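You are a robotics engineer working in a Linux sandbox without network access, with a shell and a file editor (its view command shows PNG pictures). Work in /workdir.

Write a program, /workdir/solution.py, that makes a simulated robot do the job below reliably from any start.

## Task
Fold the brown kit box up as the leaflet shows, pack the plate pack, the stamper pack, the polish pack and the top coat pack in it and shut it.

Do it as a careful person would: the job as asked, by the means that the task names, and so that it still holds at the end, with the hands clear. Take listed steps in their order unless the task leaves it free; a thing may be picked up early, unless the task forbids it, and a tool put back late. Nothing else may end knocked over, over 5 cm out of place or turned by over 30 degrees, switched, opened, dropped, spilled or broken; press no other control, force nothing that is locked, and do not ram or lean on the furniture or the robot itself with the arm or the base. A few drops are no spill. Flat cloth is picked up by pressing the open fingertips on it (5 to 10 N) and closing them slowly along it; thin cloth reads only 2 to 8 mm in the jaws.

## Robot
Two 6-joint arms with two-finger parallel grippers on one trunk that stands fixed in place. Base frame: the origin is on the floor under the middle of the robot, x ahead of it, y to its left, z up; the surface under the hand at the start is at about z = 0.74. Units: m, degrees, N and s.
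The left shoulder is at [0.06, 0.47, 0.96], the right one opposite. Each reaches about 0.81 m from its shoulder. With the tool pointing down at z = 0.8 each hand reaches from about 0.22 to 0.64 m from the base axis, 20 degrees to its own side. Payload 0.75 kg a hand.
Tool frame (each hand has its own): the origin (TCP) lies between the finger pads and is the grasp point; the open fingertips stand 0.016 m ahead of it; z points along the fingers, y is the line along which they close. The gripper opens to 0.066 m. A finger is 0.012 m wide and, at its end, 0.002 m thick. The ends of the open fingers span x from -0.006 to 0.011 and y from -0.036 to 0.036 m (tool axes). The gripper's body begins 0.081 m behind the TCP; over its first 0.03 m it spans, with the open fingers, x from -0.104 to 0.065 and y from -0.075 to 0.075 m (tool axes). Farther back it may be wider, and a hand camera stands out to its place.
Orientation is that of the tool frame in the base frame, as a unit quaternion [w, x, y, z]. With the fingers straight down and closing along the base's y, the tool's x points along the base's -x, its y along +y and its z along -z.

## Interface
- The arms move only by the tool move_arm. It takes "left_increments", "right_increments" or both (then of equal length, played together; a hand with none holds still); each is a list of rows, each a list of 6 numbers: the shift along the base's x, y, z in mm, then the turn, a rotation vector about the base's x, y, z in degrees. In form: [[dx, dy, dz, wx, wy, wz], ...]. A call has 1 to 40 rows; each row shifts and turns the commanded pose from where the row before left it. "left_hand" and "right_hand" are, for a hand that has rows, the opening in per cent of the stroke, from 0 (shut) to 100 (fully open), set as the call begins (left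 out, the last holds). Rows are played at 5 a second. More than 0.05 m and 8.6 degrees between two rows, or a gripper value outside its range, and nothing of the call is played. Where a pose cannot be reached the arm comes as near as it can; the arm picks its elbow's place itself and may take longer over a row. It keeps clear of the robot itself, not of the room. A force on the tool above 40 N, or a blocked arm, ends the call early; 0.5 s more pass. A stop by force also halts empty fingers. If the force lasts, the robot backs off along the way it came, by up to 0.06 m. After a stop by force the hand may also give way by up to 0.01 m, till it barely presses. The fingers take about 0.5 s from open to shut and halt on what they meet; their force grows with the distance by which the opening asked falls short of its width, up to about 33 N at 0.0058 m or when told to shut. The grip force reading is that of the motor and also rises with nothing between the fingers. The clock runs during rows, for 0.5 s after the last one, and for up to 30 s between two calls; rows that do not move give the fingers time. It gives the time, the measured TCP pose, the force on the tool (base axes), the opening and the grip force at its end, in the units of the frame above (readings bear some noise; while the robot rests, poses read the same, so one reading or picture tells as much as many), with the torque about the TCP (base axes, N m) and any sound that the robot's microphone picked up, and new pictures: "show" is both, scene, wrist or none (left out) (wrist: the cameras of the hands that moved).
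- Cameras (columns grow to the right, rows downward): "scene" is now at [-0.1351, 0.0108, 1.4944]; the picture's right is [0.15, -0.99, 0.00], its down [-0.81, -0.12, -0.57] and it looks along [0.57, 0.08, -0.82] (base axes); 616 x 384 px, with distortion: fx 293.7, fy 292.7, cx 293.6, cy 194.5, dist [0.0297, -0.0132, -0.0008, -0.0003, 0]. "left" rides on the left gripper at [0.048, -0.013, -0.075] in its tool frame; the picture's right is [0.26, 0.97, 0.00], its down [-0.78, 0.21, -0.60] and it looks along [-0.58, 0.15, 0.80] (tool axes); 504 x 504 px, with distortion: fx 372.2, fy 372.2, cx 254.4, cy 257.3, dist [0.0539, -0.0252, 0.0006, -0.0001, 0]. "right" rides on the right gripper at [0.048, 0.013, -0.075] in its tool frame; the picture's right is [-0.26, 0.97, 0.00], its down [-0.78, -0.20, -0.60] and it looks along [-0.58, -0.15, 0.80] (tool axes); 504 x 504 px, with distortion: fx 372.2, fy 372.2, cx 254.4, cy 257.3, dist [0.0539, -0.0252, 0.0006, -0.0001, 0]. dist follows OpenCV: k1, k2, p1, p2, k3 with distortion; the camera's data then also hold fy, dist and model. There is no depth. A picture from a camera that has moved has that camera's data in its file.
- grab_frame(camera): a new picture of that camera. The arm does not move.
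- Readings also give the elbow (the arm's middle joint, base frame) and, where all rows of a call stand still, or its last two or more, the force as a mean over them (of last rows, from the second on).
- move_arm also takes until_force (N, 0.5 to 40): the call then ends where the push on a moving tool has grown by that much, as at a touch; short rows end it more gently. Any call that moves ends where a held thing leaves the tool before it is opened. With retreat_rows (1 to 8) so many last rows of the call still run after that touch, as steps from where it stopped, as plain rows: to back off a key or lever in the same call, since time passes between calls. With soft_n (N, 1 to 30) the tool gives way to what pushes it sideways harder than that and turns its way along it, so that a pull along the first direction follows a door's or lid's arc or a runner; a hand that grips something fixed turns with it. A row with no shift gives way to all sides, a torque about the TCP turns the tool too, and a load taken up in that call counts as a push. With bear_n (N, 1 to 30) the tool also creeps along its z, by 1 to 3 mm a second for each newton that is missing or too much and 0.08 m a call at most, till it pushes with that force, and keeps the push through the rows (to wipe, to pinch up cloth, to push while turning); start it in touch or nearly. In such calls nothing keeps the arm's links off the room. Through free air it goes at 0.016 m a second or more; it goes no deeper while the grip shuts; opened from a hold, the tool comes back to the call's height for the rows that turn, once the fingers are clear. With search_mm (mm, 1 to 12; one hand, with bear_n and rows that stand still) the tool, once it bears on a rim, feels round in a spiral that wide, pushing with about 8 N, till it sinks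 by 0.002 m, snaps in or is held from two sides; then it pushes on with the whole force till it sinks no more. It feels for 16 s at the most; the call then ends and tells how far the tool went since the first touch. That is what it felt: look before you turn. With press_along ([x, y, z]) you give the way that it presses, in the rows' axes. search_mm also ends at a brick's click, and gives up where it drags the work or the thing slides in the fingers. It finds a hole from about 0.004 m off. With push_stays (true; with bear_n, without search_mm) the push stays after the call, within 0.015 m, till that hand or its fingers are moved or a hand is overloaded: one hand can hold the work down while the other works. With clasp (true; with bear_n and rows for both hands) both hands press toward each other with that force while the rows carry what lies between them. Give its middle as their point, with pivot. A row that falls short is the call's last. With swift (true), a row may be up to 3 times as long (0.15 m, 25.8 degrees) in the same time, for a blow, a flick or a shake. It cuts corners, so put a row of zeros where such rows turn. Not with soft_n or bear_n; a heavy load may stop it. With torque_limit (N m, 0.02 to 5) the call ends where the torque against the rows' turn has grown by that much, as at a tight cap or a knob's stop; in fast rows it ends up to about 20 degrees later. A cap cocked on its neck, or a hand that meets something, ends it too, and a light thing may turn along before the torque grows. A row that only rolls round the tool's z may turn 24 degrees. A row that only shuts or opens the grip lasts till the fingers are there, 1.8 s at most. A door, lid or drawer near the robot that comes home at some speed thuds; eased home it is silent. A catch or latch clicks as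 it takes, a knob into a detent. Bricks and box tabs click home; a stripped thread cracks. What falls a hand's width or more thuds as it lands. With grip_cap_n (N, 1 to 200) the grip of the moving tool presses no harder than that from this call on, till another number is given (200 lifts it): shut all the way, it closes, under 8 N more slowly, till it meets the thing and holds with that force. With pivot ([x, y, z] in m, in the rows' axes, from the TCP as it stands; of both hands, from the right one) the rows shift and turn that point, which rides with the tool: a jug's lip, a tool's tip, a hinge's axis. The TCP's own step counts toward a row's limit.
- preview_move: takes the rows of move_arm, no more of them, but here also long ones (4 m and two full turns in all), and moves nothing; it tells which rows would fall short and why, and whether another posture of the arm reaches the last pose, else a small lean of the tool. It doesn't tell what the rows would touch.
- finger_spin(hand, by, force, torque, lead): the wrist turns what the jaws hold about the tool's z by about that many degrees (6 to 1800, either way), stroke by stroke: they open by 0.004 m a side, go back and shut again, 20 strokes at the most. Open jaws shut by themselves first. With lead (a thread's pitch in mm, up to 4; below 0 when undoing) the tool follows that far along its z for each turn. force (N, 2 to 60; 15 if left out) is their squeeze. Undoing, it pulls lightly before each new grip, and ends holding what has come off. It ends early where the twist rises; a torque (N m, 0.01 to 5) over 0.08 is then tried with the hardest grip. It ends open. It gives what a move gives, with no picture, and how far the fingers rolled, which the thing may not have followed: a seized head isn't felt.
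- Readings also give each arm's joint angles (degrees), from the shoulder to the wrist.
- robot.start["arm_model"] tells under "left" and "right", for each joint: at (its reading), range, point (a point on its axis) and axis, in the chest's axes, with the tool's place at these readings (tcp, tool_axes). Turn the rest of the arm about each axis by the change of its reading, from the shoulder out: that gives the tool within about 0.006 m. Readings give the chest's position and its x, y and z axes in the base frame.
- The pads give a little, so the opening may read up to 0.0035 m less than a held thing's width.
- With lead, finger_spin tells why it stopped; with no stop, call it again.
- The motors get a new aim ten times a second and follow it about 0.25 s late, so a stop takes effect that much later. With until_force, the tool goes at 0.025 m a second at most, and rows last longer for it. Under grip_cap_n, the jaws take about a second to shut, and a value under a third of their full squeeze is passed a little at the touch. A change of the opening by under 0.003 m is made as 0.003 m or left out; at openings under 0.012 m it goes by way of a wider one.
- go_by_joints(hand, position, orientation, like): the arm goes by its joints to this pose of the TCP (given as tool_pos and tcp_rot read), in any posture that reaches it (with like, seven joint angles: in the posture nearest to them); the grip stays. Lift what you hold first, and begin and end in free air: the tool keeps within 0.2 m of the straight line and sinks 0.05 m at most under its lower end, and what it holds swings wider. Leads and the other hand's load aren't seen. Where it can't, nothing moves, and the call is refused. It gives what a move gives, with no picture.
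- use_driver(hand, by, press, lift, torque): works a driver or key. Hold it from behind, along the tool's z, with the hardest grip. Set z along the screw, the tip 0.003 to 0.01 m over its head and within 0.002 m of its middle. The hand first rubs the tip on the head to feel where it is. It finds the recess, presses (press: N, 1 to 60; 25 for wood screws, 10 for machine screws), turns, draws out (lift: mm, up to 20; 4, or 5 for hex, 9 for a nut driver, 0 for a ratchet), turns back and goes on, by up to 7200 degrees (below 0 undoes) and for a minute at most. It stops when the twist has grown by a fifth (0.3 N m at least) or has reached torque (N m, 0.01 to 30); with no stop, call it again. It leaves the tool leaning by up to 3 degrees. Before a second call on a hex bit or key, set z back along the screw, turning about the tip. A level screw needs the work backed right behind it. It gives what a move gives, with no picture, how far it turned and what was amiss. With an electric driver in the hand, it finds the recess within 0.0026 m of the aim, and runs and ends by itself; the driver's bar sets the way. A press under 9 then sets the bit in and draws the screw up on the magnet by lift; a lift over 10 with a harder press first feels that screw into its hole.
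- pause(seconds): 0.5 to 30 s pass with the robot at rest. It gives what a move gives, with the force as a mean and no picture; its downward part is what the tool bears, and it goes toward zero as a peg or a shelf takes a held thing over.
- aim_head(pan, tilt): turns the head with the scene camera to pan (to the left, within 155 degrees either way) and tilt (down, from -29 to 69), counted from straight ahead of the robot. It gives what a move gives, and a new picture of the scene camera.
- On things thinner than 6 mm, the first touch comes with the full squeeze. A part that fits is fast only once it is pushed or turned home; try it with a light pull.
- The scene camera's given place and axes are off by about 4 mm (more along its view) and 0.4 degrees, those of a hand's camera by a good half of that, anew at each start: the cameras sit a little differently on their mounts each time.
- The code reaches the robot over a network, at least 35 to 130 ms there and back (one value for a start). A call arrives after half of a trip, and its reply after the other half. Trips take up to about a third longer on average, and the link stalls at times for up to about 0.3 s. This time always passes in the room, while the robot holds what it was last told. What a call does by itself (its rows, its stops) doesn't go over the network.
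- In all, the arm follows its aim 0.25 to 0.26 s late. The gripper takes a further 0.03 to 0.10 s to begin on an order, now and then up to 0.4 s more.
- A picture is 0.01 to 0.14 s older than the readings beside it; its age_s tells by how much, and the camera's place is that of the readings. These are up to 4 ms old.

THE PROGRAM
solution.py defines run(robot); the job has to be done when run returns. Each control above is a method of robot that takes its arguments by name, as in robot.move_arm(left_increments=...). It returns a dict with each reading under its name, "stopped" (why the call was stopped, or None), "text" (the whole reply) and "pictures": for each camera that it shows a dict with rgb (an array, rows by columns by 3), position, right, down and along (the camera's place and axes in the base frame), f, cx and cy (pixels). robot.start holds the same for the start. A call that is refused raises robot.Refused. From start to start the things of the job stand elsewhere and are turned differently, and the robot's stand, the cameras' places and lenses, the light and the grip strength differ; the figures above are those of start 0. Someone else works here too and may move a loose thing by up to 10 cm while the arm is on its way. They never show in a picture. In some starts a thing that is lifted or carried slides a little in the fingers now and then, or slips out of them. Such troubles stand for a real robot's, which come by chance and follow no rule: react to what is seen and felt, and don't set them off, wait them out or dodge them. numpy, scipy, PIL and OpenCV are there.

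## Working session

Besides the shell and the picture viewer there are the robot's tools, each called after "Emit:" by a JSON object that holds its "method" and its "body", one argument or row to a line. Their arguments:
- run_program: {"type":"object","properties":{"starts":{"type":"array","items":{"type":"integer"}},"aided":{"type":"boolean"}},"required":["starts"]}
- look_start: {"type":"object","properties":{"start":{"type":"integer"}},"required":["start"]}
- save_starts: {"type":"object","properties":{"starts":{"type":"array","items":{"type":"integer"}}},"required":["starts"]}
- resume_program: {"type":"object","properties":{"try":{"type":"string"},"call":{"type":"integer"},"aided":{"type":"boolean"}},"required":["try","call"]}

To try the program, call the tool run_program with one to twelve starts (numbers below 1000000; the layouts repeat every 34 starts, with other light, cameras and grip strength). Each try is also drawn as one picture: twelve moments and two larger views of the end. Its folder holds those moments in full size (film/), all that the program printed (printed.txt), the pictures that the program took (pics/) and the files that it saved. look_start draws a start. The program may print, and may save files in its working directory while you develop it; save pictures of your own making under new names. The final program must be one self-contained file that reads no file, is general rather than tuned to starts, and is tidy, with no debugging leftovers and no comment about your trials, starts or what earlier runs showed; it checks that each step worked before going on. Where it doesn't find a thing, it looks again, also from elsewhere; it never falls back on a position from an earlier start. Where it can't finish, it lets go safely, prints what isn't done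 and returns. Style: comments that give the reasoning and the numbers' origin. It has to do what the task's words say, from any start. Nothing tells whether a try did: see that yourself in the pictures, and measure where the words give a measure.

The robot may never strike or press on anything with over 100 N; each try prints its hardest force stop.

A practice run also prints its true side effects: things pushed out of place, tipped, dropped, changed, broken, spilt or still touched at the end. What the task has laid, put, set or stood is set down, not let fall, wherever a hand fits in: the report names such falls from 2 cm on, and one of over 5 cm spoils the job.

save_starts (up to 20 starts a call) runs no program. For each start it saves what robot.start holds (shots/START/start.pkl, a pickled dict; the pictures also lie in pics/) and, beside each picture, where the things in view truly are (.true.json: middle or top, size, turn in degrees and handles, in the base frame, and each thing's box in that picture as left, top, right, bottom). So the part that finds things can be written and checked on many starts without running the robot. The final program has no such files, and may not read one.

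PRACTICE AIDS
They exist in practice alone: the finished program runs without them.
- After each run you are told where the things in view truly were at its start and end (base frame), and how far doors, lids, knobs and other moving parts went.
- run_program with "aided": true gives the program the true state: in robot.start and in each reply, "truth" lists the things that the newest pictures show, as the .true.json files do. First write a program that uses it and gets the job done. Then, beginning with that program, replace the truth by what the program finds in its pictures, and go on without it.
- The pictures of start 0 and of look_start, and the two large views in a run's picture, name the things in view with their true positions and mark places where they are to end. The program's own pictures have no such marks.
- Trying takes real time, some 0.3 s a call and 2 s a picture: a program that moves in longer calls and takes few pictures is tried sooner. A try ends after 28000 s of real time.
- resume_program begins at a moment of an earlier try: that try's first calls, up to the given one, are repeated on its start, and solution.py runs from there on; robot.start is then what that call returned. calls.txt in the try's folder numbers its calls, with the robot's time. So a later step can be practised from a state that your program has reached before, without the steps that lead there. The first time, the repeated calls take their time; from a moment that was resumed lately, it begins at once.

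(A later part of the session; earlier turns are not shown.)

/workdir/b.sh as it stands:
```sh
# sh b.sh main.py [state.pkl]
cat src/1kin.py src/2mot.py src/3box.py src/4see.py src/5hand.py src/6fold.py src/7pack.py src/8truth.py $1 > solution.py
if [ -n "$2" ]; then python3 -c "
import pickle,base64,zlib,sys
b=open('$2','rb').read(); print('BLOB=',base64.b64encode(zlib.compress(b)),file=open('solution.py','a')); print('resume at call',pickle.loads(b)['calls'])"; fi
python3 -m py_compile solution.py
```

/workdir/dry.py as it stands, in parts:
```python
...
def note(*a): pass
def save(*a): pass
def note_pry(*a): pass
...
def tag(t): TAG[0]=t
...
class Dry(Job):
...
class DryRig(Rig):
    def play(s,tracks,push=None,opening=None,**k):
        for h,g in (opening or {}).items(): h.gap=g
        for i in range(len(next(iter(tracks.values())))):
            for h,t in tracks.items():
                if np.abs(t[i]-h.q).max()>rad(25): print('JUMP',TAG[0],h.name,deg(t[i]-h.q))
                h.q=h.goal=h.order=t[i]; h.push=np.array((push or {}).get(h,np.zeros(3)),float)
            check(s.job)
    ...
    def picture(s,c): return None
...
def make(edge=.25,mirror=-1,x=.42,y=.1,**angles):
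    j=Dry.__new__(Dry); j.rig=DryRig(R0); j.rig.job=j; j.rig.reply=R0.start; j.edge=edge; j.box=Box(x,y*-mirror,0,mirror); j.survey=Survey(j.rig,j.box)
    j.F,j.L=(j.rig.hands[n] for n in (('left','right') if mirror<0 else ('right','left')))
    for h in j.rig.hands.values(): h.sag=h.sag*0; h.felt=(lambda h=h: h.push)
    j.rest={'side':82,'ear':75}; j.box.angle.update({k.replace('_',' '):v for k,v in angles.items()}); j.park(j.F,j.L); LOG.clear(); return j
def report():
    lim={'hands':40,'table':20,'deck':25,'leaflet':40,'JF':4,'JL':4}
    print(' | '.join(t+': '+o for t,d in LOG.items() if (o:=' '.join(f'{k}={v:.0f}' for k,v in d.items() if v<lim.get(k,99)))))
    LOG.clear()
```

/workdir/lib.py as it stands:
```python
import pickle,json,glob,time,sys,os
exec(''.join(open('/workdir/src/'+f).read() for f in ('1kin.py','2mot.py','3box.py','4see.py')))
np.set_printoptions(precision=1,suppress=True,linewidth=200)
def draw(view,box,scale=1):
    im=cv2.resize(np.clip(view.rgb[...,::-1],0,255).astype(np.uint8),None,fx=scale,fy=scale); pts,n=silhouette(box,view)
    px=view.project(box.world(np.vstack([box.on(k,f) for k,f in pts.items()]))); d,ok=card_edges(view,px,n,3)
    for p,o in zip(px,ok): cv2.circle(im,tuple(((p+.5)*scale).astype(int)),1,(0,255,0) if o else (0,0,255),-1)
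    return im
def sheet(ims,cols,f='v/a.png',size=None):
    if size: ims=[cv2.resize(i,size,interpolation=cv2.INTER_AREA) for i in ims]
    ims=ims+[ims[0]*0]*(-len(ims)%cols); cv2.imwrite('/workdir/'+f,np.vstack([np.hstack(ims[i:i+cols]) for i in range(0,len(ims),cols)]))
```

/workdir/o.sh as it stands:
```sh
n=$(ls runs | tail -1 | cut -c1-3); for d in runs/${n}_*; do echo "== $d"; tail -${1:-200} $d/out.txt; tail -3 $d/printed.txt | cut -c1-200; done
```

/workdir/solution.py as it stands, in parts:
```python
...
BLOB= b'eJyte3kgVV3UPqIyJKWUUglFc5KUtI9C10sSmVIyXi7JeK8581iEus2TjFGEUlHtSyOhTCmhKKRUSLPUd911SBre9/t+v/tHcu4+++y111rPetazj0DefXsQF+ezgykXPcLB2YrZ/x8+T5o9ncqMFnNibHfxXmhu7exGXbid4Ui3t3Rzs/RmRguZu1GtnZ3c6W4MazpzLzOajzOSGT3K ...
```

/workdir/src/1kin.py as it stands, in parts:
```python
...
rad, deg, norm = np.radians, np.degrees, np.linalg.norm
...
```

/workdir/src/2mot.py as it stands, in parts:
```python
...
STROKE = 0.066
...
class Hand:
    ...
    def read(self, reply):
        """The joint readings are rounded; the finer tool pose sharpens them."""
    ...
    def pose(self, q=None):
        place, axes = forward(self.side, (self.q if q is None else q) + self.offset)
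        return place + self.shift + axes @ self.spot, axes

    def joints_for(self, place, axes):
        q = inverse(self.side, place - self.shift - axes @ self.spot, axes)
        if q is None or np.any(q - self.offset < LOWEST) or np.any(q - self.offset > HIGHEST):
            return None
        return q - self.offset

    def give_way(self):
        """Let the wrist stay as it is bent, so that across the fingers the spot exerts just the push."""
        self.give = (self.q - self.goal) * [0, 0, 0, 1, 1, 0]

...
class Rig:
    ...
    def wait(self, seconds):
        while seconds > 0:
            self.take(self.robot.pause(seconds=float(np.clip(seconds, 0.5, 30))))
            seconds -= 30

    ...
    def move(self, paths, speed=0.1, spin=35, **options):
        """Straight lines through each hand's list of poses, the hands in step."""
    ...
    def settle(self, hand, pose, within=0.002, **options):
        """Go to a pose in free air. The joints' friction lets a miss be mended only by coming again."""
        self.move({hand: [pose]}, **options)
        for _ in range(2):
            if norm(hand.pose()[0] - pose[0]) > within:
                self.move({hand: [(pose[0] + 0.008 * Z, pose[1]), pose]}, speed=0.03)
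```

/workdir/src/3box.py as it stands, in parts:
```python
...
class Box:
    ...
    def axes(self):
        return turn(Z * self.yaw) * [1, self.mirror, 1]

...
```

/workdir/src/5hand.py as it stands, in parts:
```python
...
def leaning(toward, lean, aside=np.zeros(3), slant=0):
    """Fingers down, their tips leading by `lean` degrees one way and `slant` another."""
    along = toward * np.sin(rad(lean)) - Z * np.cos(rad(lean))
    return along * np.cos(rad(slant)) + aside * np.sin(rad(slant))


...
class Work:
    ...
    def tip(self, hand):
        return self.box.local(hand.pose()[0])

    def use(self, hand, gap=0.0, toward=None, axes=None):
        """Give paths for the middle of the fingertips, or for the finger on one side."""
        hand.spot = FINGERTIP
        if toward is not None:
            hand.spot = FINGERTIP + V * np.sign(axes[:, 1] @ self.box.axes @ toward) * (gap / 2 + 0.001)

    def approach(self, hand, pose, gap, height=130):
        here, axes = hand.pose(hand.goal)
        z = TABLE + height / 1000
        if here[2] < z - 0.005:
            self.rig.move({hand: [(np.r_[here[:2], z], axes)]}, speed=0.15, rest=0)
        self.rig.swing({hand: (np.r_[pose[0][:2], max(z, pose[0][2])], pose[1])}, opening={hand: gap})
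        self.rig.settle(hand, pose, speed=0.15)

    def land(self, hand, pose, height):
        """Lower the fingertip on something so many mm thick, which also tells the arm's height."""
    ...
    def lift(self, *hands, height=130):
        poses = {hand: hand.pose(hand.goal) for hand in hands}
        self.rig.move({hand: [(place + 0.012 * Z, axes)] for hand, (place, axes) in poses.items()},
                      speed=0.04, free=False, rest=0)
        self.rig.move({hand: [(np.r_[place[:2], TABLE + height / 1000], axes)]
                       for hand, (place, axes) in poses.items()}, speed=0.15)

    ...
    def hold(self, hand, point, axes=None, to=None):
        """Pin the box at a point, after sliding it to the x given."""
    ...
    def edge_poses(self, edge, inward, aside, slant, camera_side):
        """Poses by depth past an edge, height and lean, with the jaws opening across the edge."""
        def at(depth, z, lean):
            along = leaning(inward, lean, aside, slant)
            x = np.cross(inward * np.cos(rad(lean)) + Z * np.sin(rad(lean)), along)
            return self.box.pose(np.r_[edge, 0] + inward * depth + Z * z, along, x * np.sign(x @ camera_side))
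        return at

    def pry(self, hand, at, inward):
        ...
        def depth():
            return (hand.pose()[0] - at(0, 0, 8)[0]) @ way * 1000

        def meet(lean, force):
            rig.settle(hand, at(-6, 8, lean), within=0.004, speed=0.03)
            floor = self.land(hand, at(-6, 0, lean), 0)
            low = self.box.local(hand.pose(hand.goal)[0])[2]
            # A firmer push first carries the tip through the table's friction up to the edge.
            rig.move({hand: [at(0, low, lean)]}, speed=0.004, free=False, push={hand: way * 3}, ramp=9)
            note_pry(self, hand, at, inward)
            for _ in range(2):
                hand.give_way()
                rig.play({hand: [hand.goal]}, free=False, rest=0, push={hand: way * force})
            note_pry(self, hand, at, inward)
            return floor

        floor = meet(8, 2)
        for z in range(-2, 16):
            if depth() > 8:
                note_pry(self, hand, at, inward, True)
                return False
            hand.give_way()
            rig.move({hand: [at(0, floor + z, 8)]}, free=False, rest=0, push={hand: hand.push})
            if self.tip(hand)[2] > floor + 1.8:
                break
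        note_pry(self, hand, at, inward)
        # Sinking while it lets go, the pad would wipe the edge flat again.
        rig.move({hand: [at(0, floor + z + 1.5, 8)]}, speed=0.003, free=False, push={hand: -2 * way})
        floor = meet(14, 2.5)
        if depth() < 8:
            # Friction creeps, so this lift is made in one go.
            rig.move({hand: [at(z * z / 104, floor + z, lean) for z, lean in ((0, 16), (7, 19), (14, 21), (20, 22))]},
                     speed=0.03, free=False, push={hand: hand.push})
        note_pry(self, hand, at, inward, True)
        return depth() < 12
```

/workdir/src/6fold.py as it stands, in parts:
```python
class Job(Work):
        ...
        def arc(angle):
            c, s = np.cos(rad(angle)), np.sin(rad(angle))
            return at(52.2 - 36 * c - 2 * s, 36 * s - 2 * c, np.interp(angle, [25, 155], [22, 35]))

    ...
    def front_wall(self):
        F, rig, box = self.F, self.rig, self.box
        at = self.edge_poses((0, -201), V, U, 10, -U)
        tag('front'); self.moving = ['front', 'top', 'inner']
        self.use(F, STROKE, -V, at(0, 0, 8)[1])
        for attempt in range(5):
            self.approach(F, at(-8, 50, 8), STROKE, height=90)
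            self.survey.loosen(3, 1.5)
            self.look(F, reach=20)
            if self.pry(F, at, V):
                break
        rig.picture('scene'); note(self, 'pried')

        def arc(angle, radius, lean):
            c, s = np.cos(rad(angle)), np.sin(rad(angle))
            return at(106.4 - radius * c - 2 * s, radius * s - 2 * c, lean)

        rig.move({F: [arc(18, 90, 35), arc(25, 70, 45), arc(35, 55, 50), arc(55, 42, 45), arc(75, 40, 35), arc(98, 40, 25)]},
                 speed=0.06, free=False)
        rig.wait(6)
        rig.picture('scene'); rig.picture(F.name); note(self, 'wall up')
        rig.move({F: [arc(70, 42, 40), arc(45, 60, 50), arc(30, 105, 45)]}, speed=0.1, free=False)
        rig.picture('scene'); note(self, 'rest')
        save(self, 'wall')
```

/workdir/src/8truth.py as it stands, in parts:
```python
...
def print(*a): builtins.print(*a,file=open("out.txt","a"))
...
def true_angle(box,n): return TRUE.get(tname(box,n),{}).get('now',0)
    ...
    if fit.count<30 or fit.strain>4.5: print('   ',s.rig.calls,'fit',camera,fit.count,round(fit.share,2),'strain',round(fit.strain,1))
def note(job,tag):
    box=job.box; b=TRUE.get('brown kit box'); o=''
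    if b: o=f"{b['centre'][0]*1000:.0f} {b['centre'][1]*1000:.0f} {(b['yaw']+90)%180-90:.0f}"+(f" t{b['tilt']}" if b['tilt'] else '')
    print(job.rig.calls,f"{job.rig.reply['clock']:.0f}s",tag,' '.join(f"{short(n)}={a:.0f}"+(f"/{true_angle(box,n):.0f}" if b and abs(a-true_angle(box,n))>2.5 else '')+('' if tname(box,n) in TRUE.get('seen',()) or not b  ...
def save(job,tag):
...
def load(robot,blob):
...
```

```bash
cd /workdir && tail -22 runs/041_start16/trace.txt | cut -c1-150; ls runs/041_start16/pics | tail
```

```text
245 380.5 l [368.3 196.6 769.2] g[ 0.   0.3 -1.2] p[0. 0. 0.] f[ 0.4 -0.3  0. ] F[5.9, -5.7, -5.2] gap30.4 0.1 r [416.9  27.1 742.3] g[-1.6  1.3 -5.1]
246 381.4 l [369.9 195.9 781.9] g[-1.6  1.  -1.9] p[0. 0. 0.] f[-0.4  0.   0. ] F[-1.0, 0.4, -5.7] gap30.4 0.1 r [416.9  27.1 742.3] g[-1.6  1.3 -5.1]
247 382.6 l [369.5 196.3 826.3] g[-1.2  0.7 -1.3] p[0. 0. 0.] f[ 0.3 -0.3  0. ] F[-0.2, 0.3, -6.8] gap30.4 0.0 r [416.9  27.1 742.3] g[-1.6  1.3 -5.1]
250 383.8 l [369.7 196.1 826.6] g[-1.5  0.8 -1.6] p[0. 0. 0.] f[ 0.2 -0.1  0. ] F[0.8, -0.2, -6.1] gap30.4 0.0 r [416.9  27.1 742.3] g[-1.6  1.4 -5.1]
251 384.6 l [369.  230.  830.7] g[-1.7  0.4 -0.7] p[0. 0. 0.] f[-1.8  1.2 -0. ] F[0.1, 0.0, -5.8] gap30.4 0.0 r [416.9  27.1 742.3] g[-1.6  1.4 -5.1] 
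252 386.0 l [415.7 313.  829.7] g[ 1.3 -1.   0.3] p[0. 0. 0.] f[ 2.  -0.8  0.3] F[7.9, -4.8, -4.1] gap66.0 0.1 r [417.   27.  742.3] g[-1.7  1.4 -5.1]
253 387.2 l [416.8 314.8 788.4] g[ 0.3 -2.8  1.6] p[0. 0. 0.] f[-0.5 -0.5 -0.1] F[1.2, -0.1, 3.3] gap66.0 0.1 r [417.   27.  742.3] g[-1.7  1.5 -5.1] 
254 388.8 l [417.2 313.9 789.2] g[-0.1 -1.9  0.8] p[0. 0. 0.] f[ 0.1 -0.5  0. ] F[2.3, -0.2, 4.1] gap66.0 0.2 r [417.   27.  742.3] g[-1.7  1.5 -5.1] 
255 390.3 l [417.1 313.6 789.6] g[-0.  -1.6  0.4] p[0. 0. 0.] f[-0.3 -0.  -0.1] F[0.7, -0.3, 3.4] gap66.0 0.0 r [417.   26.9 742.3] g[-1.7  1.6 -5.1] 
257 393.0 l [422.8 309.  748.2] g[-1.5  0.7 -0.2] p[0. 0. 0.] f[-0.2  0.5 -0. ] F[-7.4, 3.3, 3.5] gap66.0 0.0 r [417.   26.9 742.3] g[-1.7  1.6 -5.1] 
258 394.2 l [423.1 309.3 741. ] g[-1.8  0.3 -4.1] p[0. 0. 0.] f[ 1.3 -1.3  0.2] F[-6.5, 3.2, 10.9] gap66.0 0.0 r [417.1  26.6 742.1] g[-1.8  1.9 -4.9]
259 396.6 l [423.6 308.5 741. ] g[-2.5 -4.8 -4.2] p[-0.1 -3.   0. ] f[ 0.9 -3.1  0.1] F[-7.7, 15.3, 14.4] gap66.0 0.0 r [417.2  26.5 742.1] g[-1.9  2.
260 397.4 l [423.6 306.9 741. ] g[-2.4 -3.3 -4.2] p[-0. -2.  0.] f[ 0.2 -1.5  0. ] F[-6.7, 11.7, 11.6] gap66.0 0.2 r [417.2  26.5 742.1] g[-1.9  2.  -
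261 398.1 l [423.6 306.5 741.1] g[-2.4 -2.9 -4.3] p[-0. -2.  0.] f[ 0.  -1.8 -0. ] F[-6.9, 10.2, 11.9] gap66.0 0.3 r [417.2  26.5 742.1] g[-1.9  2.  -
262 398.9 l [422.  302.8 740.8] g[-0.9  0.8 -1.9] p[-0. -2.  0.] f[-0.4 -1.3 -0.1] F[0.9, 6.6, -6.2] gap66.0 0.6 r [417.1  26.3 742.1] g[-1.8  2.2 -4.
263 399.7 l [421.8 302.7 741.1] g[-0.7  0.9 -1.1] p[-0. -2.  0.] f[-0.1 -1.8 -0. ] F[5.3, 4.0, -6.9] gap66.0 0.4 r [417.1  26.2 742.1] g[-1.8  2.3 -4.
264 400.5 l [422.  302.6 741.6] g[-0.9  1.1 -0.7] p[-0. -2.  0.] f[-0.2 -1.8 -0. ] F[5.0, 3.7, -7.6] gap66.0 0.4 r [417.1  26.  742.1] g[-1.8  2.4 -4.
265 401.3 l [422.3 302.4 743. ] g[-1.2  1.3 -1. ] p[-0. -2.  0.] f[-0.1 -2.  -0. ] F[5.2, 5.2, -7.8] gap66.0 0.4 r [417.   26.1 742.3] g[-1.8  2.3 -5.
266 402.6 l [424.3 304.2 746.4] g[-3.1 -0.5 -3. ] p[ 0.  2. -0.] f[-0.1  0.4 -0. ] F[4.6, -2.9, -6.1] gap66.0 0.0 r [417.1  26.  742.3] g[-1.8  2.5 -5
267 403.8 l [420.  309.2 749.7] g[ 1.3  0.5 -1.7] p[0. 0. 0.] f[-1.  -1.6 -0. ] F[7.0, -4.1, -5.3] gap66.0 0.0 r [417.1  26.  742.3] g[-1.8  2.5 -5. ]
268 405.0 l [418.  310.1 741.1] g[ 3.3 -0.4 -4.2] p[0. 0. 0.] f[ 2.9 -0.6  0.5] F[-11.1, 5.1, 20.3] gap66.0 0.1 r [417.3  26.  742.2] g[-2.   2.4 -4.9
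269 407.4 l [417.8 310.1 740.8] g[ 3.3 -6.5 -4.1] p[-0.1 -3.   0. ] f[ 4.1 -3.2  0.9] F[-1.4, 1.4, 3.3] gap65.7 0.0 r [417.2  25.8 742.6] g[-1.9  2.7 
278_scene.json
278_scene.png
279_left.json
279_left.png
284_scene.json
284_scene.png
285_left.json
285_left.png
292_left.json
292_left.png
```

```bash
cd /workdir && python3 - <<'E'
s=open('src/5hand.py').read()
a=s.index("        def meet(lean, force):")
s=s[:a]+'''        def meet(lean, force):
            rig.settle(hand, at(start, 8, lean), within=0.004, speed=0.03)
            floor = self.land(hand, at(start, 0, lean), 0)
            # Only the soft wrist carries the tip to the edge; friction keeps the arm at this height.
            hand.goal = hand.joints_for(*at(start, floor, lean))
            for _ in range(4):
                before = depth()
                rig.play({hand: [hand.goal] * 4}, free=False, push={hand: way * 2.8 - Z}, ramp=4)
                note_pry(self, hand, at, inward)
                hand.give_way()
                if depth() > 8 or depth() < before + 0.7:
                    break
            rig.play({hand: [hand.goal]}, free=False, rest=0, push={hand: way * force})
            return floor

        start = -9
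        floor = meet(6, 2)
        for z in range(-2, 16):
            if depth() > 8:
                note_pry(self, hand, at, inward, True)
                return False
            hand.give_way()
            rig.move({hand: [at(start, floor + z, 6)]}, free=False, rest=0, push={hand: hand.push})
            if self.tip(hand)[2] > floor + 1.8:
                break
        note_pry(self, hand, at, inward)
        # Sinking while it lets go, the pad would wipe the edge flat again.
        rig.move({hand: [at(start, floor + z + 1.5, 6)]}, speed=0.003, free=False, push={hand: -0.5 * way})
        floor = meet(12, 2.5)
        if depth() < 8:
            # Friction creeps, so this lift is made in one go.
            hand.give_way()
            rig.move({hand: [at(start + z * z / 104, floor + z, lean) for z, lean in ((0, 14), (7, 17), (14, 19), (20, 20))]},
                     speed=0.03, free=False, push={hand: hand.push})
        note_pry(self, hand, at, inward, True)
        return depth() < 12
'''
open('src/5hand.py','w').write(s)
s=open('src/6fold.py').read()
a=s.index("        rig.move({F: [arc(70, 42, 40)")
s=s[:a]+'''        rig.move({F: [arc(70, 42, 40), arc(45, 60, 50), arc(30, 105, 45), at(-35, 55, 45)]}, speed=0.1, free=False)
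        rig.picture('scene'); note(self, 'rest')
        save(self, 'wall')

    def inner_wall(self):
        """The leading finger folds the wall over; the trailing one backs it, and they pinch the tabs home."""
        F, rig, box = self.F, self.rig, self.box
        at = self.edge_poses((0, -94.6), V, U, 0, -U)
        tag('inner'); self.moving = ['front', 'top', 'inner']

        def about(centre, radius, angle, lean):
            return at(centre[0] - radius * np.cos(rad(angle)), centre[1] + radius * np.sin(rad(angle)), lean)

        self.use(F, 0.044, V, at(0, 0, 0)[1])
        rig.move({F: [at(-110, 90, 40), about((0, 0), 112, 30, 40)]}, opening={F: 0.044})
        rig.move({F: [about((0, 0), 90, angle, 40) for angle in (42, 58, 74, 88)]
                  + [about((2, 53), 36, angle, lean) for angle, lean in ((120, 35), (150, 28), (178, 20))]},
                 speed=0.05, free=False)
        rig.picture('scene'); rig.picture(F.name); note(self, 'over')
        self.use(F)
        for gap, z, lean in ((38, 36, 10), (31, 26, 3), (22, 20, 0), (13, 17, 0)):
            rig.move({F: [at(gap / 2 - 0.5, z, lean)]}, speed=0.03, free=False, opening={F: gap / 1000})
            rig.picture('scene'); note(self, 'gap %d' % gap)
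        for cap in (6, 12, 20):
            rig.move({F: [at(2.3, 17, 0)]}, free=False, opening={F: 0}, rest=6, grip_cap_n=cap)
            rig.picture('scene'); rig.picture(F.name); note(self, 'cap %d gap %.1f' % (cap, F.gap * 1000))
            if 'click' in rig.reply['text']:
                print(rig.reply['text'])
                break
        rig.move({F: [at(2.3, 17, 0)]}, free=False, opening={F: 0.04}, rest=3, grip_cap_n=200)
        self.lift(F)
        rig.picture('scene'); rig.picture(F.name); note(self, 'locked')
'''
open('src/6fold.py','w').write(s)
E
cat > t5.py <<'E'
from dry import *
Dry.pry=lambda s,h,at,i: s.rig.move({h:[at(-9,0,6),at(0,20,22)]}) or True
for edge in (.19,.32):
  for mirror in (-1,1):
        j=make(edge,mirror,max(.42,edge+.12),far_side=82,near_side=82,far_front_ear=85,near_front_ear=85); box=j.box
        j.rig.reply=dict(j.rig.reply,text='')
        try:
            j.hold(j.L,(0,75,0),box.pose(Z,leaning(-V,28),-V)[1])
            j.front_wall(); j.inner_wall()
        except Stuck as e: print(e)
        print(edge,mirror,end=' '); report()
E
python3 t5.py
cat > src/9b.py <<'E'
def run(robot):
    job=load(robot,BLOB); rig=job.rig; F,L=job.F,job.L; box=job.box
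    job.front_wall(); job.inner_wall(); save(job,'locked')
E
sh b.sh src/9b.py runs/041_start16/ears.pkl
```

```text
0.19 -1 
0.19 1 
0.32 -1 
0.32 1 
resume at call 250
```

Emit:
{"method": "resume_program", "body": {
  "try": "runs/041_start16",
  "call": 250,
  "aided": true
}}

```text
start 16: the program ran to its end; ended at 449 s after 57 calls; force stops 0; side effects: kit box is still touched; picture: runs/042_start16/film.png
truly, at the start (base frame, m): brown kit box middle [0.387, 0.099, 0.741], turned 175.0 degrees; plate pack middle [0.609, -0.363, 0.749], turned -63.0 degrees; brown kit box inside top [0.387, 0.098, 0.742], turned 175.0 degrees; stamper pack middle [0.349, -0.435, 0.753], turned 3.0 degrees; polish pack middle [0.396, 0.381, 0.753], turned 74.0 degrees; top coat pack middle [0.642, 0.427, 0.753], turned -33.0 degrees; brown kit box lid middle [0.366, -0.138, 0.741], turned to 0.0 degrees (shut 90.0, open 0.0); brown kit box left lid wing middle [0.474, -0.151, 0.741], turned to 0.0 degrees (shut 90.0, open 0.0); brown kit box lid flap middle [0.356, -0.25, 0.741], turned to 0.0 degrees (shut 90.0, open 0.0); brown kit box right lid wing middle [0.258, -0.132, 0.741], turned to 0.0 degrees (shut 90.0, open 0.0); brown kit box back wall middle [0.376, -0.021, 0.741], turned to -0.0 degrees (shut 90.0, open 0.0); brown kit box front wall middle [0.398, 0.219, 0.741], turned to -0.0 degrees (shut 90.0, open 0.0); brown kit box wall top middle [0.4, 0.248, 0.741], turned to -0.0 degrees (shut 90.0, open 0.0); brown kit box left back ear middle [0.493, -0.031, 0.741], turned to 0.0 degrees (shut 90.0, open 0.0); brown kit box right front ear middle [0.282, 0.23, 0.741], turned to -0.0 degrees (shut 90.0, open 0.0); brown kit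 box inner wall middle [0.403, 0.275, 0.741], turned to -0.0 degrees (shut 90.0, open 0.0)
truly, at the end (base frame, m): brown kit box middle [0.406, 0.099, 0.741], turned 179.0 degrees; plate pack middle [0.609, -0.363, 0.749], turned -63.0 degrees; brown kit box inside top [0.406, 0.098, 0.742], turned 179.0 degrees; stamper pack middle [0.349, -0.435, 0.753], turned 3.0 degrees; polish pack middle [0.396, 0.381, 0.753], turned 74.0 degrees; top coat pack middle [0.642, 0.427, 0.753], turned -33.0 degrees; brown kit box back wall middle [0.403, -0.021, 0.741], turned to 0.3 degrees (shut 90.0, open 0.0); brown kit box inner wall middle [0.409, 0.213, 0.821], turned to 1.5 degrees (shut 90.0, open 0.0); brown kit box wall top middle [0.409, 0.209, 0.793], turned to 8.5 degrees (shut 90.0, open 0.0); brown kit box right back ear middle [0.302, -0.018, 0.765], turned to -0.4 degrees (shut 90.0, open 0.0); brown kit box front wall middle [0.408, 0.201, 0.766], turned to 72.8 degrees (shut 90.0, open 0.0); brown kit box left side middle [0.507, 0.097, 0.765], turned to 67.9 degrees (shut 90.0, open 0.0); brown kit box right side middle [0.305, 0.102, 0.765], turned to 67.8 degrees (shut 90.0, open 0.0); brown kit box left front ear middle [0.482, 0.187, 0.776], turned to 95.0 degrees (shut 90.0, open 0.0); brown kit box right front ear middle [0.334, 0.191, 0.776], turned to 94.7 degrees (shut 90.0, open 0.0); brown kit box lid middle [0.4, -0.138, 0.741], turned to -0.3 degrees (shut 90.0, open 0.0)
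truly, parts that move: brown kit box lid turns from 90 (shut) to 0 (open) degrees: 0 at the start, -0.3 to 0 on the way, -0.3 at the end; brown kit box left lid wing turns from 90 (shut) to 0 (open) degrees: 0 at the start, 0 to 0.1 on the way, 0.1 at the end; brown kit box lid flap turns from 90 (shut) to 0 (open) degrees: 0 at the start, 0 to 0 on the way, 0 at the end; brown kit box right lid wing turns from 90 (shut) to 0 (open) degrees: 0 at the start, 0 to 0.1 on the way, 0.1 at the end; brown kit box back wall turns from 90 (shut) to 0 (open) degrees: -0 at the start, -0 to 0.3 on the way, 0.3 at the end; brown kit box front wall turns from 90 (shut) to 0 (open) degrees: -0 at the start, -0 to 138.4 on the way, 72.8 at the end; brown kit box wall top turns from 90 (shut) to 0 (open) degrees: -0 at the start, -0.1 to 23.1 on the way, 8.5 at the end; brown kit box left back ear turns from 90 (shut) to 0 (open) degrees: 0 at the start, -0.2 to 0 on the way, -0.2 at the end
```

```bash
cd /workdir && sh o.sh
```

```text
== runs/042_start16
   pry -5.2 z0.8 f2.5,-0.1 | 1.2 z0.8 f0.4,0.1 | 1.2 z0.8 f2.0,-0.2 | 1.3 z3.0 f1.9,0.1 | -8.8 z0.9 f1.0,0.9 | 3.7 z22.1 f1.0,0.7
273 411s pried front=0/8 top=0/5 inner=0/4 fs=87/83 ffe=88/84 ns=84 nfe=88/85 | 417 103 -1.3 / 405 101 -1
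277 421s wall up front=0/90 fs=87/82 ffe=88 ns=84 nfe=88 | 417 103 -1.3 / 405 100 -1
279 424s rest front=0/49 fs=87/82 ffe=88/91 ns=84 nfe=88? | 417 103 -1.3 / 405 100 -1
280 426s SAVE wall front=0/49 fs=87/82 ffe=88/91 ns=84 nfe=88? | 417 103 -1.3 / 405 100 -1
284 432s over front=0/116 top=0/20 inner=0/9 fs=87/69 ffe=88/148 ns=84/69 nfe=88/148 | 417 103 -1.3 / 405 100 -1
286 433s gap 38 front=0/126 top=0/23 inner=0/8 fs=87/66 ffe=88/164 ns=84/66 nfe=88/164 | 417 103 -1.3 / 405 100 -1
288 435s gap 31 front=0/133 top=0/17 fs=87/61 ffe=88/164 ns=84/61 nfe=88/164 | 417 103 -1.3 / 405 100 -1
290 436s gap 22 front=0/138 top=0/7 fs=87/48 ffe=88/157 ns=84/48 nfe=88/157 | 417 103 -1.3 / 405 100 -1
292 437s gap 13 front=0/119 top=0/7 fs=87/56 ffe=88/136 ns=84/56 nfe=88/136 | 417 103 -1.3 / 405 100 -1
295 439s cap 6 gap 0.0 front=0/104 top=0/7 fs=87/62 ffe=88/119 ns=84/62 nfe=88/119 | 417 103 -1.3 / 405 100 -1
298 441s cap 12 gap 0.0 front=0/104 top=0/7 fs=87/62 ffe=88/118 ns=84/62 nfe=88/118 | 417 103 -1.3 / 405 100 -1
301 443s cap 20 gap 0.0 front=0/104 top=0/7 fs=87/62 ffe=88/118 ns=84/62 nfe=88/118 | 417 103 -1.3 / 405 100 -1
306 448s locked front=0/73 top=0/8 fs=87/68 ffe=88/95 ns=84/68 nfe=88/95 | 417 103 -1.3 / 406 99 -1
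307 449s SAVE locked front=0/73 top=0/8 fs=87/68 ffe=88/95 ns=84/68 nfe=88/95 | 417 103 -1.3 / 406 99 -1
```

```bash
cd /workdir
python3 - <<'E'
s=open('src/5hand.py').read()
s=s.replace('''            for _ in range(4):
                before = depth()
                rig.play({hand: [hand.goal] * 4}, free=False, push={hand: way * 2.8 - Z}, ramp=4)
                note_pry(self, hand, at, inward)
                hand.give_way()
                if depth() > 8 or depth() < before + 0.7:
''','''            for push in (2.8, 2.8, 3.2, 3.6, 3.6):
                before = depth()
                rig.play({hand: [hand.goal] * 4}, free=False, push={hand: way * push - Z}, ramp=4)
                note_pry(self, hand, at, inward)
                hand.give_way()
                if depth() > 8 or start + 4 < depth() < before + 0.7:
''')
open('src/5hand.py','w').write(s)
s=open('src/6fold.py').read()
a=s.index("        rig.picture('scene'); note(self, 'pried')")
s=s[:a]+'''        rig.picture('scene'); note(self, 'pried')
        save(self, 'pried')

    def crease_top(self):
        F, rig, box = self.F, self.rig, self.box
        at = self.edge_poses((0, -148), V, U, 10, -U)

        def go(*points, **options):
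            rig.move({F: [at(*point) for point in points]}, speed=0.04, free=False, **options)
            rig.picture('scene'); note(self, 'at %s tip %s' % (points[-1], self.tip(F)[1:]))

        def arc(angle, radius, lean):
            return round(-radius * np.cos(rad(angle))), round(5 + radius * np.sin(rad(angle))), lean

        go((-48, 22, 35), (-42, 18, 40))
        go((-45, 16, 5), push={F: box.axes @ V * 2})
        go((-38, 25, 3), push={F: box.axes @ V * 2})
        go((-27, 36, 3), push={F: box.axes @ V * 2})
        go((-14, 43, 5), push={F: box.axes @ V})
        go(arc(95, 38, 10))
        go(arc(120, 36, 20), arc(148, 36, 25))
        rig.wait(9)
        go(arc(120, 36, 20), arc(90, 36, 20), arc(50, 36, 20))
        save(self, 'creased')

    def inner_wall(self):
        """The leading finger folds the wall over; the trailing one backs it, and they pinch the tabs home."""
        F, rig, box = self.F, self.rig, self.box
        at = self.edge_poses((0, -94.6), V, U, 0, -U)
        tag('inner'); self.moving = ['front', 'top', 'inner']

        def go(*points, **options):
            rig.move({F: [at(*point) for point in points]}, speed=0.04, free=False, **options)
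            rig.picture('scene'); note(self, 'at %s tip %s' % (points[-1], self.tip(F)[1:]))

        def arc(angle, radius, lean):
            c, s = np.cos(rad(angle)), np.sin(rad(angle))
            return round(-radius * c - 2 * s), round(radius * s - 2 * c), lean

        rig.settle(F, at(-70, 10, 30))
        floor = self.land(F, at(-70, 0, 30), 0)
        go((-70, floor + 1.5, 30), (-52, floor + 1.5, 30), push={F: box.axes @ V * 2})
        go(arc(15, 47, 40), arc(30, 44, 52))
        go(arc(45, 44, 56), arc(60, 44, 56))
        go(arc(75, 44, 52), arc(90, 42, 45))
        go((-2, 36, 25), opening={F: 0.048})
        self.use(F)
        for gap, z, lean in ((38, 34, 10), (31, 26, 3), (22, 20, 0), (13, 17, 0)):
            go((gap / 2 - 0.5, z, lean), opening={F: gap / 1000})
        for cap in (6, 12, 20):
            rig.move({F: [at(2.3, 17, 0)]}, free=False, opening={F: 0}, rest=6, grip_cap_n=cap)
            rig.picture('scene'); rig.picture(F.name); note(self, 'cap %d gap %.1f' % (cap, F.gap * 1000))
            if 'click' in rig.reply['text']:
                print(rig.reply['text'])
                break
        rig.move({F: [at(2.3, 17, 0)]}, free=False, opening={F: 0.04}, rest=3, grip_cap_n=200)
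        self.lift(F)
        rig.picture('scene'); rig.picture(F.name); note(self, 'locked')
'''
open('src/6fold.py','w').write(s)
s=open('src/8truth.py').read()
s=s.replace("def note(job,tag):","LAST={}\ndef note(job,tag):")
s=s.replace("""if max(abs(a),abs(true_angle(box,n)))>1.5),f'| {box.x*1000:.0f} {box.y*1000:.0f} {deg(box.yaw):.1f} /',o)""","""if max(abs(a-LAST.get(n,(0,0))[0]),abs(true_angle(box,n)-LAST.get(n,(0,0))[1]))>1.5 and not LAST.update({n:(a,true_angle(box,n))})),*([] if LAST.get('o')==(o:=f'| {box.x*1000:.0f} {box.y*1000:.0f} {deg(box.yaw):.0f} / '+o) else [o])); LAST['o']=o""")
open('src/8truth.py','w').write(s)
E
sed -i 's/j.front_wall(); j.inner_wall()/j.front_wall(); j.crease_top(); j.inner_wall()/' t5.py; python3 t5.py
cat > src/9b.py <<'E'
def run(robot):
    job=load(robot,BLOB); rig=job.rig; F,L=job.F,job.L; box=job.box
    job.front_wall(); job.crease_top(); job.inner_wall(); save(job,'locked')
E
sh b.sh src/9b.py runs/041_start16/ears.pkl
```

```text
0.19 -1 
0.19 1 
0.32 -1 
0.32 1 
resume at call 250
```

Emit:
{"method": "resume_program", "body": {
  "try": "runs/041_start16",
  "call": 250,
  "aided": true
}}

```text
start 16: the program crashed; ended at 460 s after 65 calls; force stops 1, the hardest at 40 N; side effects: kit box is still touched; kit box inner is still touched; picture: runs/043_start16/film.png
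truly, at the start (base frame, m): brown kit box middle [0.387, 0.099, 0.741], turned 175.0 degrees; plate pack middle [0.609, -0.363, 0.749], turned -63.0 degrees; brown kit box inside top [0.387, 0.098, 0.742], turned 175.0 degrees; stamper pack middle [0.349, -0.435, 0.753], turned 3.0 degrees; polish pack middle [0.396, 0.381, 0.753], turned 74.0 degrees; top coat pack middle [0.642, 0.427, 0.753], turned -33.0 degrees; brown kit box lid middle [0.366, -0.138, 0.741], turned to 0.0 degrees (shut 90.0, open 0.0); brown kit box left lid wing middle [0.474, -0.151, 0.741], turned to 0.0 degrees (shut 90.0, open 0.0); brown kit box lid flap middle [0.356, -0.25, 0.741], turned to 0.0 degrees (shut 90.0, open 0.0); brown kit box right lid wing middle [0.258, -0.132, 0.741], turned to 0.0 degrees (shut 90.0, open 0.0); brown kit box back wall middle [0.376, -0.021, 0.741], turned to -0.0 degrees (shut 90.0, open 0.0); brown kit box front wall middle [0.398, 0.219, 0.741], turned to -0.0 degrees (shut 90.0, open 0.0); brown kit box wall top middle [0.4, 0.248, 0.741], turned to -0.0 degrees (shut 90.0, open 0.0); brown kit box left back ear middle [0.493, -0.031, 0.741], turned to 0.0 degrees (shut 90.0, open 0.0); brown kit box right front ear middle [0.282, 0.23, 0.741], turned to -0.0 degrees (shut 90.0, open 0.0); brown kit box inner wall middle [0.403, 0.275, 0.741], turned to -0.0 degrees (shut 90.0, open 0.0)
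truly, at the end (base frame, m): brown kit box middle [0.407, 0.098, 0.741], turned 178.0 degrees; plate pack middle [0.609, -0.363, 0.749], turned -63.0 degrees; brown kit box inside top [0.407, 0.097, 0.742], turned 178.0 degrees; stamper pack middle [0.349, -0.435, 0.753], turned 3.0 degrees; polish pack middle [0.396, 0.381, 0.753], turned 74.0 degrees; top coat pack middle [0.642, 0.427, 0.753], turned -33.0 degrees; brown kit box inner wall middle [0.409, 0.162, 0.79], turned to -0.2 degrees (shut 90.0, open 0.0); brown kit box wall top middle [0.41, 0.189, 0.793], turned to 94.6 degrees (shut 90.0, open 0.0); brown kit box back wall middle [0.403, -0.022, 0.741], turned to 0.0 degrees (shut 90.0, open 0.0); brown kit box front wall middle [0.41, 0.192, 0.767], turned to 90.9 degrees (shut 90.0, open 0.0); brown kit box left front ear middle [0.473, 0.178, 0.766], turned to 109.8 degrees (shut 90.0, open 0.0); brown kit box right back ear middle [0.313, -0.019, 0.767], turned to -0.4 degrees (shut 90.0, open 0.0); brown kit box left side middle [0.497, 0.095, 0.767], turned to 91.5 degrees (shut 90.0, open 0.0); brown kit box right side middle [0.317, 0.101, 0.767], turned to 91.5 degrees (shut 90.0, open 0.0); brown kit box lid middle [0.4, -0.139, 0.741], turned to -0.0 degrees (shut 90.0, open 0.0); brown kit box left lid wing middle [0.508, -0.147, 0.741], turned to 0.1 degrees (shut 90.0, open 0.0)
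truly, parts that move: brown kit box lid turns from 90 (shut) to 0 (open) degrees: 0 at the start, 0 to 0 on the way, -0 at the end; brown kit box left lid wing turns from 90 (shut) to 0 (open) degrees: 0 at the start, 0 to 0.1 on the way, 0.1 at the end; brown kit box lid flap turns from 90 (shut) to 0 (open) degrees: 0 at the start, 0 to 0 on the way, 0 at the end; brown kit box right lid wing turns from 90 (shut) to 0 (open) degrees: 0 at the start, 0 to 0 on the way, 0 at the end; brown kit box back wall turns from 90 (shut) to 0 (open) degrees: -0 at the start, -0 to -0 on the way, 0 at the end; brown kit box front wall turns from 90 (shut) to 0 (open) degrees: -0 at the start, -0 to 91.1 on the way, 90.9 at the end; brown kit box wall top turns from 90 (shut) to 0 (open) degrees: -0 at the start, -0.1 to 130.4 on the way, 94.6 at the end; brown kit box left back ear turns from 90 (shut) to 0 (open) degrees: 0 at the start, 0 to 0 on the way, 0 at the end
Traceback (most recent call last):
  File "solution.py", line 1036, in run
    job.front_wall(); job.crease_top(); job.inner_wall(); save(job,'locked')
                                        ~~~~~~~~~~~~~~^^
  File "solution.py", line 973, in inner_wall
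    go((gap / 2 - 0.5, z, lean), opening={F: gap / 1000})
    ~~^^^^^^^^^^^^^^^^^^^^^^^^^^^^^^^^^^^^^^^^^^^^^^^^^^^
  File "solution.py", line 957, in go
    rig.move({F: [at(*point) for point in points]}, speed=0.04, free=False, **options)
    ~~~~~~~~^^^^^^^^^^^^^^^^^^^^^^^^^^^^^^^^^^^^^^^^^^^^^^^^^^^^^^^^^^^^^^^^^^^^^^^^^^
  File "solution.py", line 247, in move
    self.play(tracks, **options)
    ~~~~~~~~~^^^^^^^^^^^^^^^^^^^
  File "solution.py", line 228, in play
    raise Stuck('the arm fell short: %s' % (reply['stopped'] or 'out of reach'))
<run_path>.Stuck: the arm fell short: stopped in row 2 (left hand): the force on the tool passed its limit at 40 N (the readings are from after the stop); the commanded pose is now the measured one
```

```bash
cd /workdir && sh o.sh
```

```text
== runs/043_start16
   pry -7.2 z0.8 f2.1,0.1 | -5.7 z0.7 f0.9,-0.0 | 0.5 z0.9 f1.4,0.9 | 0.6 z0.9 f1.9,-0.6 | 1.0 z3.4 f2.0,-0.1 | -10.4 z1.0 f0.4,1.2 | -10.3 z1.0 f1.5,0.0 | -10.2 z1.0 f1.6,-0.0 | -9.9 z1.0 f2.4,0.3 | -8.2 z1.1 f1.7,0.1 | 5.3 z21.6 f1.2,1.4
279 420s pried front=0/6 top=0/7 inner=0/7 fs=87/83 ffe=88/84 ns=84 nfe=88/85 | 417 103 -1 / 405 100 -1
280 421s SAVE pried 
282 423s at (-42, 18, 40) tip [-194.    14.3] top=0/4 inner=0/4
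284 425s at (-45, 16, 5) tip [-190.3   13.9] front=0/9 top=0/8 inner=0/8
286 426s at (-38, 25, 3) tip [-184.5   24.5] top=0/14 inner=0/13
288 427s at (-27, 36, 3) tip [-170.3   36.4] top=0/32 inner=0/16 | 417 103 -1 / 406 100 -1
290 428s at (-14, 43, 5) tip [-160.4   42.8] front=0/12 top=0/41
292 430s at (3, 43, 10) tip [-149.6   42.6] top=0/53
294 432s at (31, 24, 25) tip [-119.6   22.5] front=0 top=0/128 inner=0/13 | 417 103 -1 / 406 99 -1
297 444s at (-23, 33, 20) tip [-171.2   33.6] top=0/77 inner=0/4
298 446s SAVE creased 
302 450s at (-52, np.float64(1.404305798452686), 30) tip [-144.3    0.5] 
304 452s at (-39, 20, 52) tip [-140.1   15.9] front=0/20
306 453s at (-24, 37, 56) tip [-126.4   36.4] front=0/47 | 417 103 -1 / 407 98 -2
308 455s at (-2, 42, 45) tip [-93.   51.1] front=0/87 top=0/69 ffe=88/101 nfe=88/100?
310 456s at (-2, 36, 25) tip [-88.7  49.8] front=0/91 top=0/84 inner=0 fs=87 ffe=88/109 ns=84/87
312 458s at (18.5, 34, 10) tip [-59.6  58.1] top=0/86
314 459s at (15.0, 26, 3) tip [-62.5  54.4] top=0/97 fs=87/92 ns=84/92
  File "solution.py", line 228, in play
    raise Stuck('the arm fell short: %s' % (reply['stopped'] or 'out of reach'))
<run_path>.Stuck: the arm fell short: stopped in row 2 (left hand): the force on the tool passed its limit at 40 N (the readings are from after the stop); the commanded pose is now the measured one
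```

```bash
cd /workdir && tail -14 runs/043_start16/trace.txt | cut -c1-110; python3 - <<'E'
from lib import *
fs=sorted(glob.glob('runs/043_start16/pics/*scene.png'))[-6:]
print(fs)
sheet([cv2.resize(cv2.imread(f)[130:270,140:340],None,fx=2.2,fy=2.2,interpolation=cv2.INTER_CUBIC) for f in fs],3)
E
```

```text
293 431.9 l [421.1 222.1 762.5] g[-1.7 -2.5  1.5] p[0. 0. 0.] f[-0.9 -0.2 -0.1] F[2.1, -0.8, 3.9] gap66.0 0.1 
295 441.6 l [420.2 222.5 761.5] g[-0.9 -3.   2.5] p[0. 0. 0.] f[-1.2  0.3 -0.3] F[1.1, 0.0, 4.1] gap65.8 0.1 r
296 444.4 l [420.6 273.7 773.6] g[ 0.  -0.2 -0.6] p[0. 0. 0.] f[-1.2  0.1 -0.2] F[7.9, -5.2, -5.0] gap66.0 0.0
298 445.5 l [420.4 273.6 773.6] g[ 0.2 -0.1 -0.6] p[0. 0. 0.] f[-1.2  0.1 -0.2] F[5.9, -2.9, -4.8] gap66.0 0.1
299 446.9 l [422.1 267.5 749.1] g[-1.7 -0.4  0.9] p[0. 0. 0.] f[-2.  -0.1  0.1] F[-6.8, 2.3, 4.4] gap66.0 0.1 
300 448.3 l [421.4 267.3 739.9] g[-0.9 -0.2 -3.9] p[0. 0. 0.] f[ 1.4 -0.5  0.2] F[-11.0, 4.9, 13.4] gap65.7 0.
301 449.8 l [418.1 246.8 740.5] g[2.  2.3 0.9] p[-0. -2.  0.] f[ 0.4 -0.3  0.1] F[-9.9, 8.1, 5.6] gap66.0 0.0 
303 451.5 l [420.9 242.6 755.9] g[-1.2 -6.5  4.1] p[0. 0. 0.] f[-0.4 -1.3  1.2] F[0.6, 2.0, 3.5] gap66.0 0.1 r
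305 453.1 l [421.6 228.9 776.4] g[-2.2 -7.8  0.6] p[0. 0. 0.] f[ 1.  -0.4  0.4] F[-4.8, 8.4, -0.5] gap66.0 0.1
307 454.8 l [421.1 195.5 791.1] g[-2.2  3.7 -9.1] p[0. 0. 0.] f[ 2.   0.8 -0.7] F[-4.2, 3.5, 3.4] gap65.3 0.2 
309 456.3 l [422.4 191.2 789.8] g[ -3.5   8.  -13.8] p[0. 0. 0.] f[ 2.3  0.7 -0.2] F[-10.6, 6.6, 17.8] gap47.5
311 457.7 l [422.1 162.1 798.1] g[ -3.6  16.5 -24.1] p[0. 0. 0.] f[ 2.6  0.1 -0. ] F[-10.2, 5.1, 24.8] gap37.6
313 459.0 l [422.5 165.  794.4] g[ -4.   17.2 -28.4] p[0. 0. 0.] f[ 3.  -0.9  0.1] F[-10.6, 5.2, 23.8] gap30.3
315 460.1 l [422.1 168.6 792.3] g[ -3.5  18.  -32.3] p[0. 0. 0.] f[ 4.4 -0.9  0.1] F[0.8, -1.5, 1.9] gap22.6 0
['runs/043_start16/pics/346_scene.png', 'runs/043_start16/pics/348_scene.png', 'runs/043_start16/pics/350_scene.png', 'runs/043_start16/pics/352_scene.png', 'runs/043_start16/pics/354_scene.png', 'runs/043_start16/pics/356_scene.png']
```

View /workdir/v/a.png

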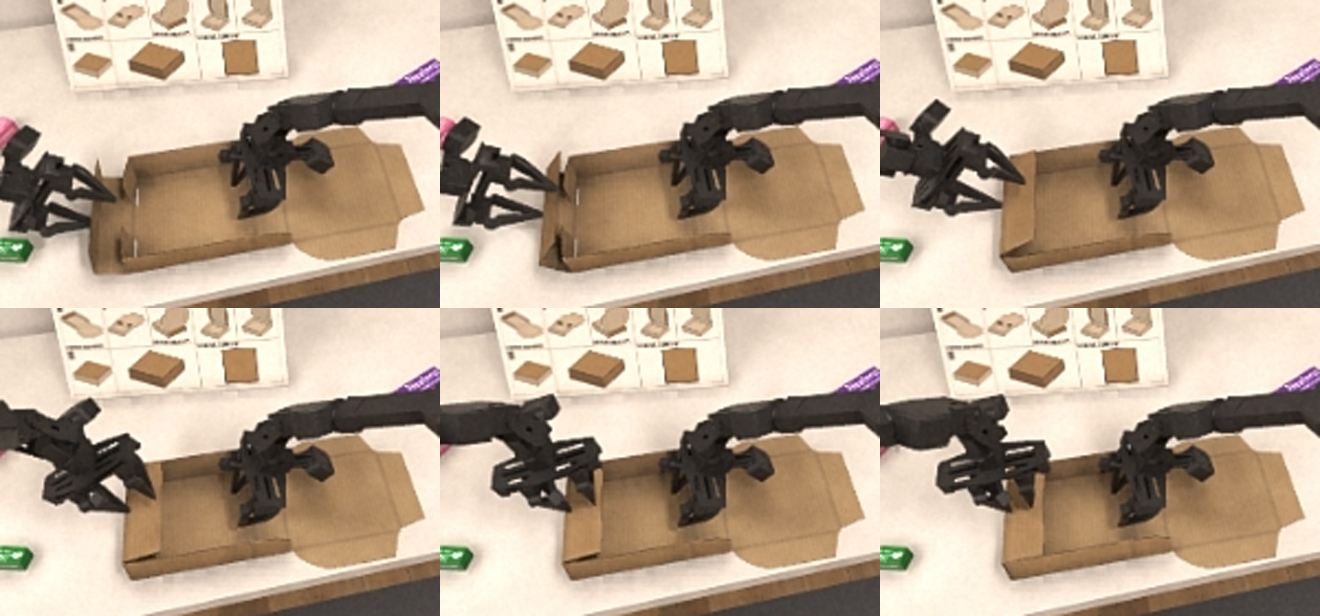

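```bash
cd /workdir
cat > src/9b.py <<'E'
def run(robot):
    job=load(robot,BLOB); rig=job.rig; F,L=job.F,job.L; box=job.box
    box.angle['near side']=84
    job.lift(L)
    job.hold(L,(0,75,0),box.pose(Z,leaning(-V,28),-V)[1])
    sign=1; hand=F
    at = job.edge_poses((sign * 143.2, -40), -sign * U, sign * V, 25, -sign * V)
    def arc(angle,r=36):
        c, s = np.cos(rad(angle)), np.sin(rad(angle))
        return at(52.2 - r * c - 2 * s, r * s - 2 * c, np.interp(angle, [25, 155], [22, 35]))
    job.use(hand, STROKE, sign * U, at(0, 0, 8)[1])
    job.approach(hand,arc(50),STROKE)
    for end,f in ((155,3),(165,3),(165,7),(170,12)):
        rig.move({hand: [arc(angle) for angle in np.linspace(60, end, 6)]}, speed=0.08, free=False)
        rig.move({hand: [arc(end)]},free=False,push={hand:f*(box.axes@[-.3,0,-.95])},rest=3)
        rig.picture('scene'); note(job, 'pressed %d %d tip %s'%(end,f,job.tip(hand)))
        rig.wait(9)
        rig.picture('scene'); note(job, 'held')
        rig.move({hand: [arc(angle) for angle in np.linspace(end, 60, 6)]}, speed=0.1, free=False)
        rig.picture('scene'); note(job, 'rest')
        rig.wait(10); rig.picture('scene'); note(job, 'rest')
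E
sh b.sh src/9b.py runs/040_start16/sides.pkl
```

```text
resume at call 207
```

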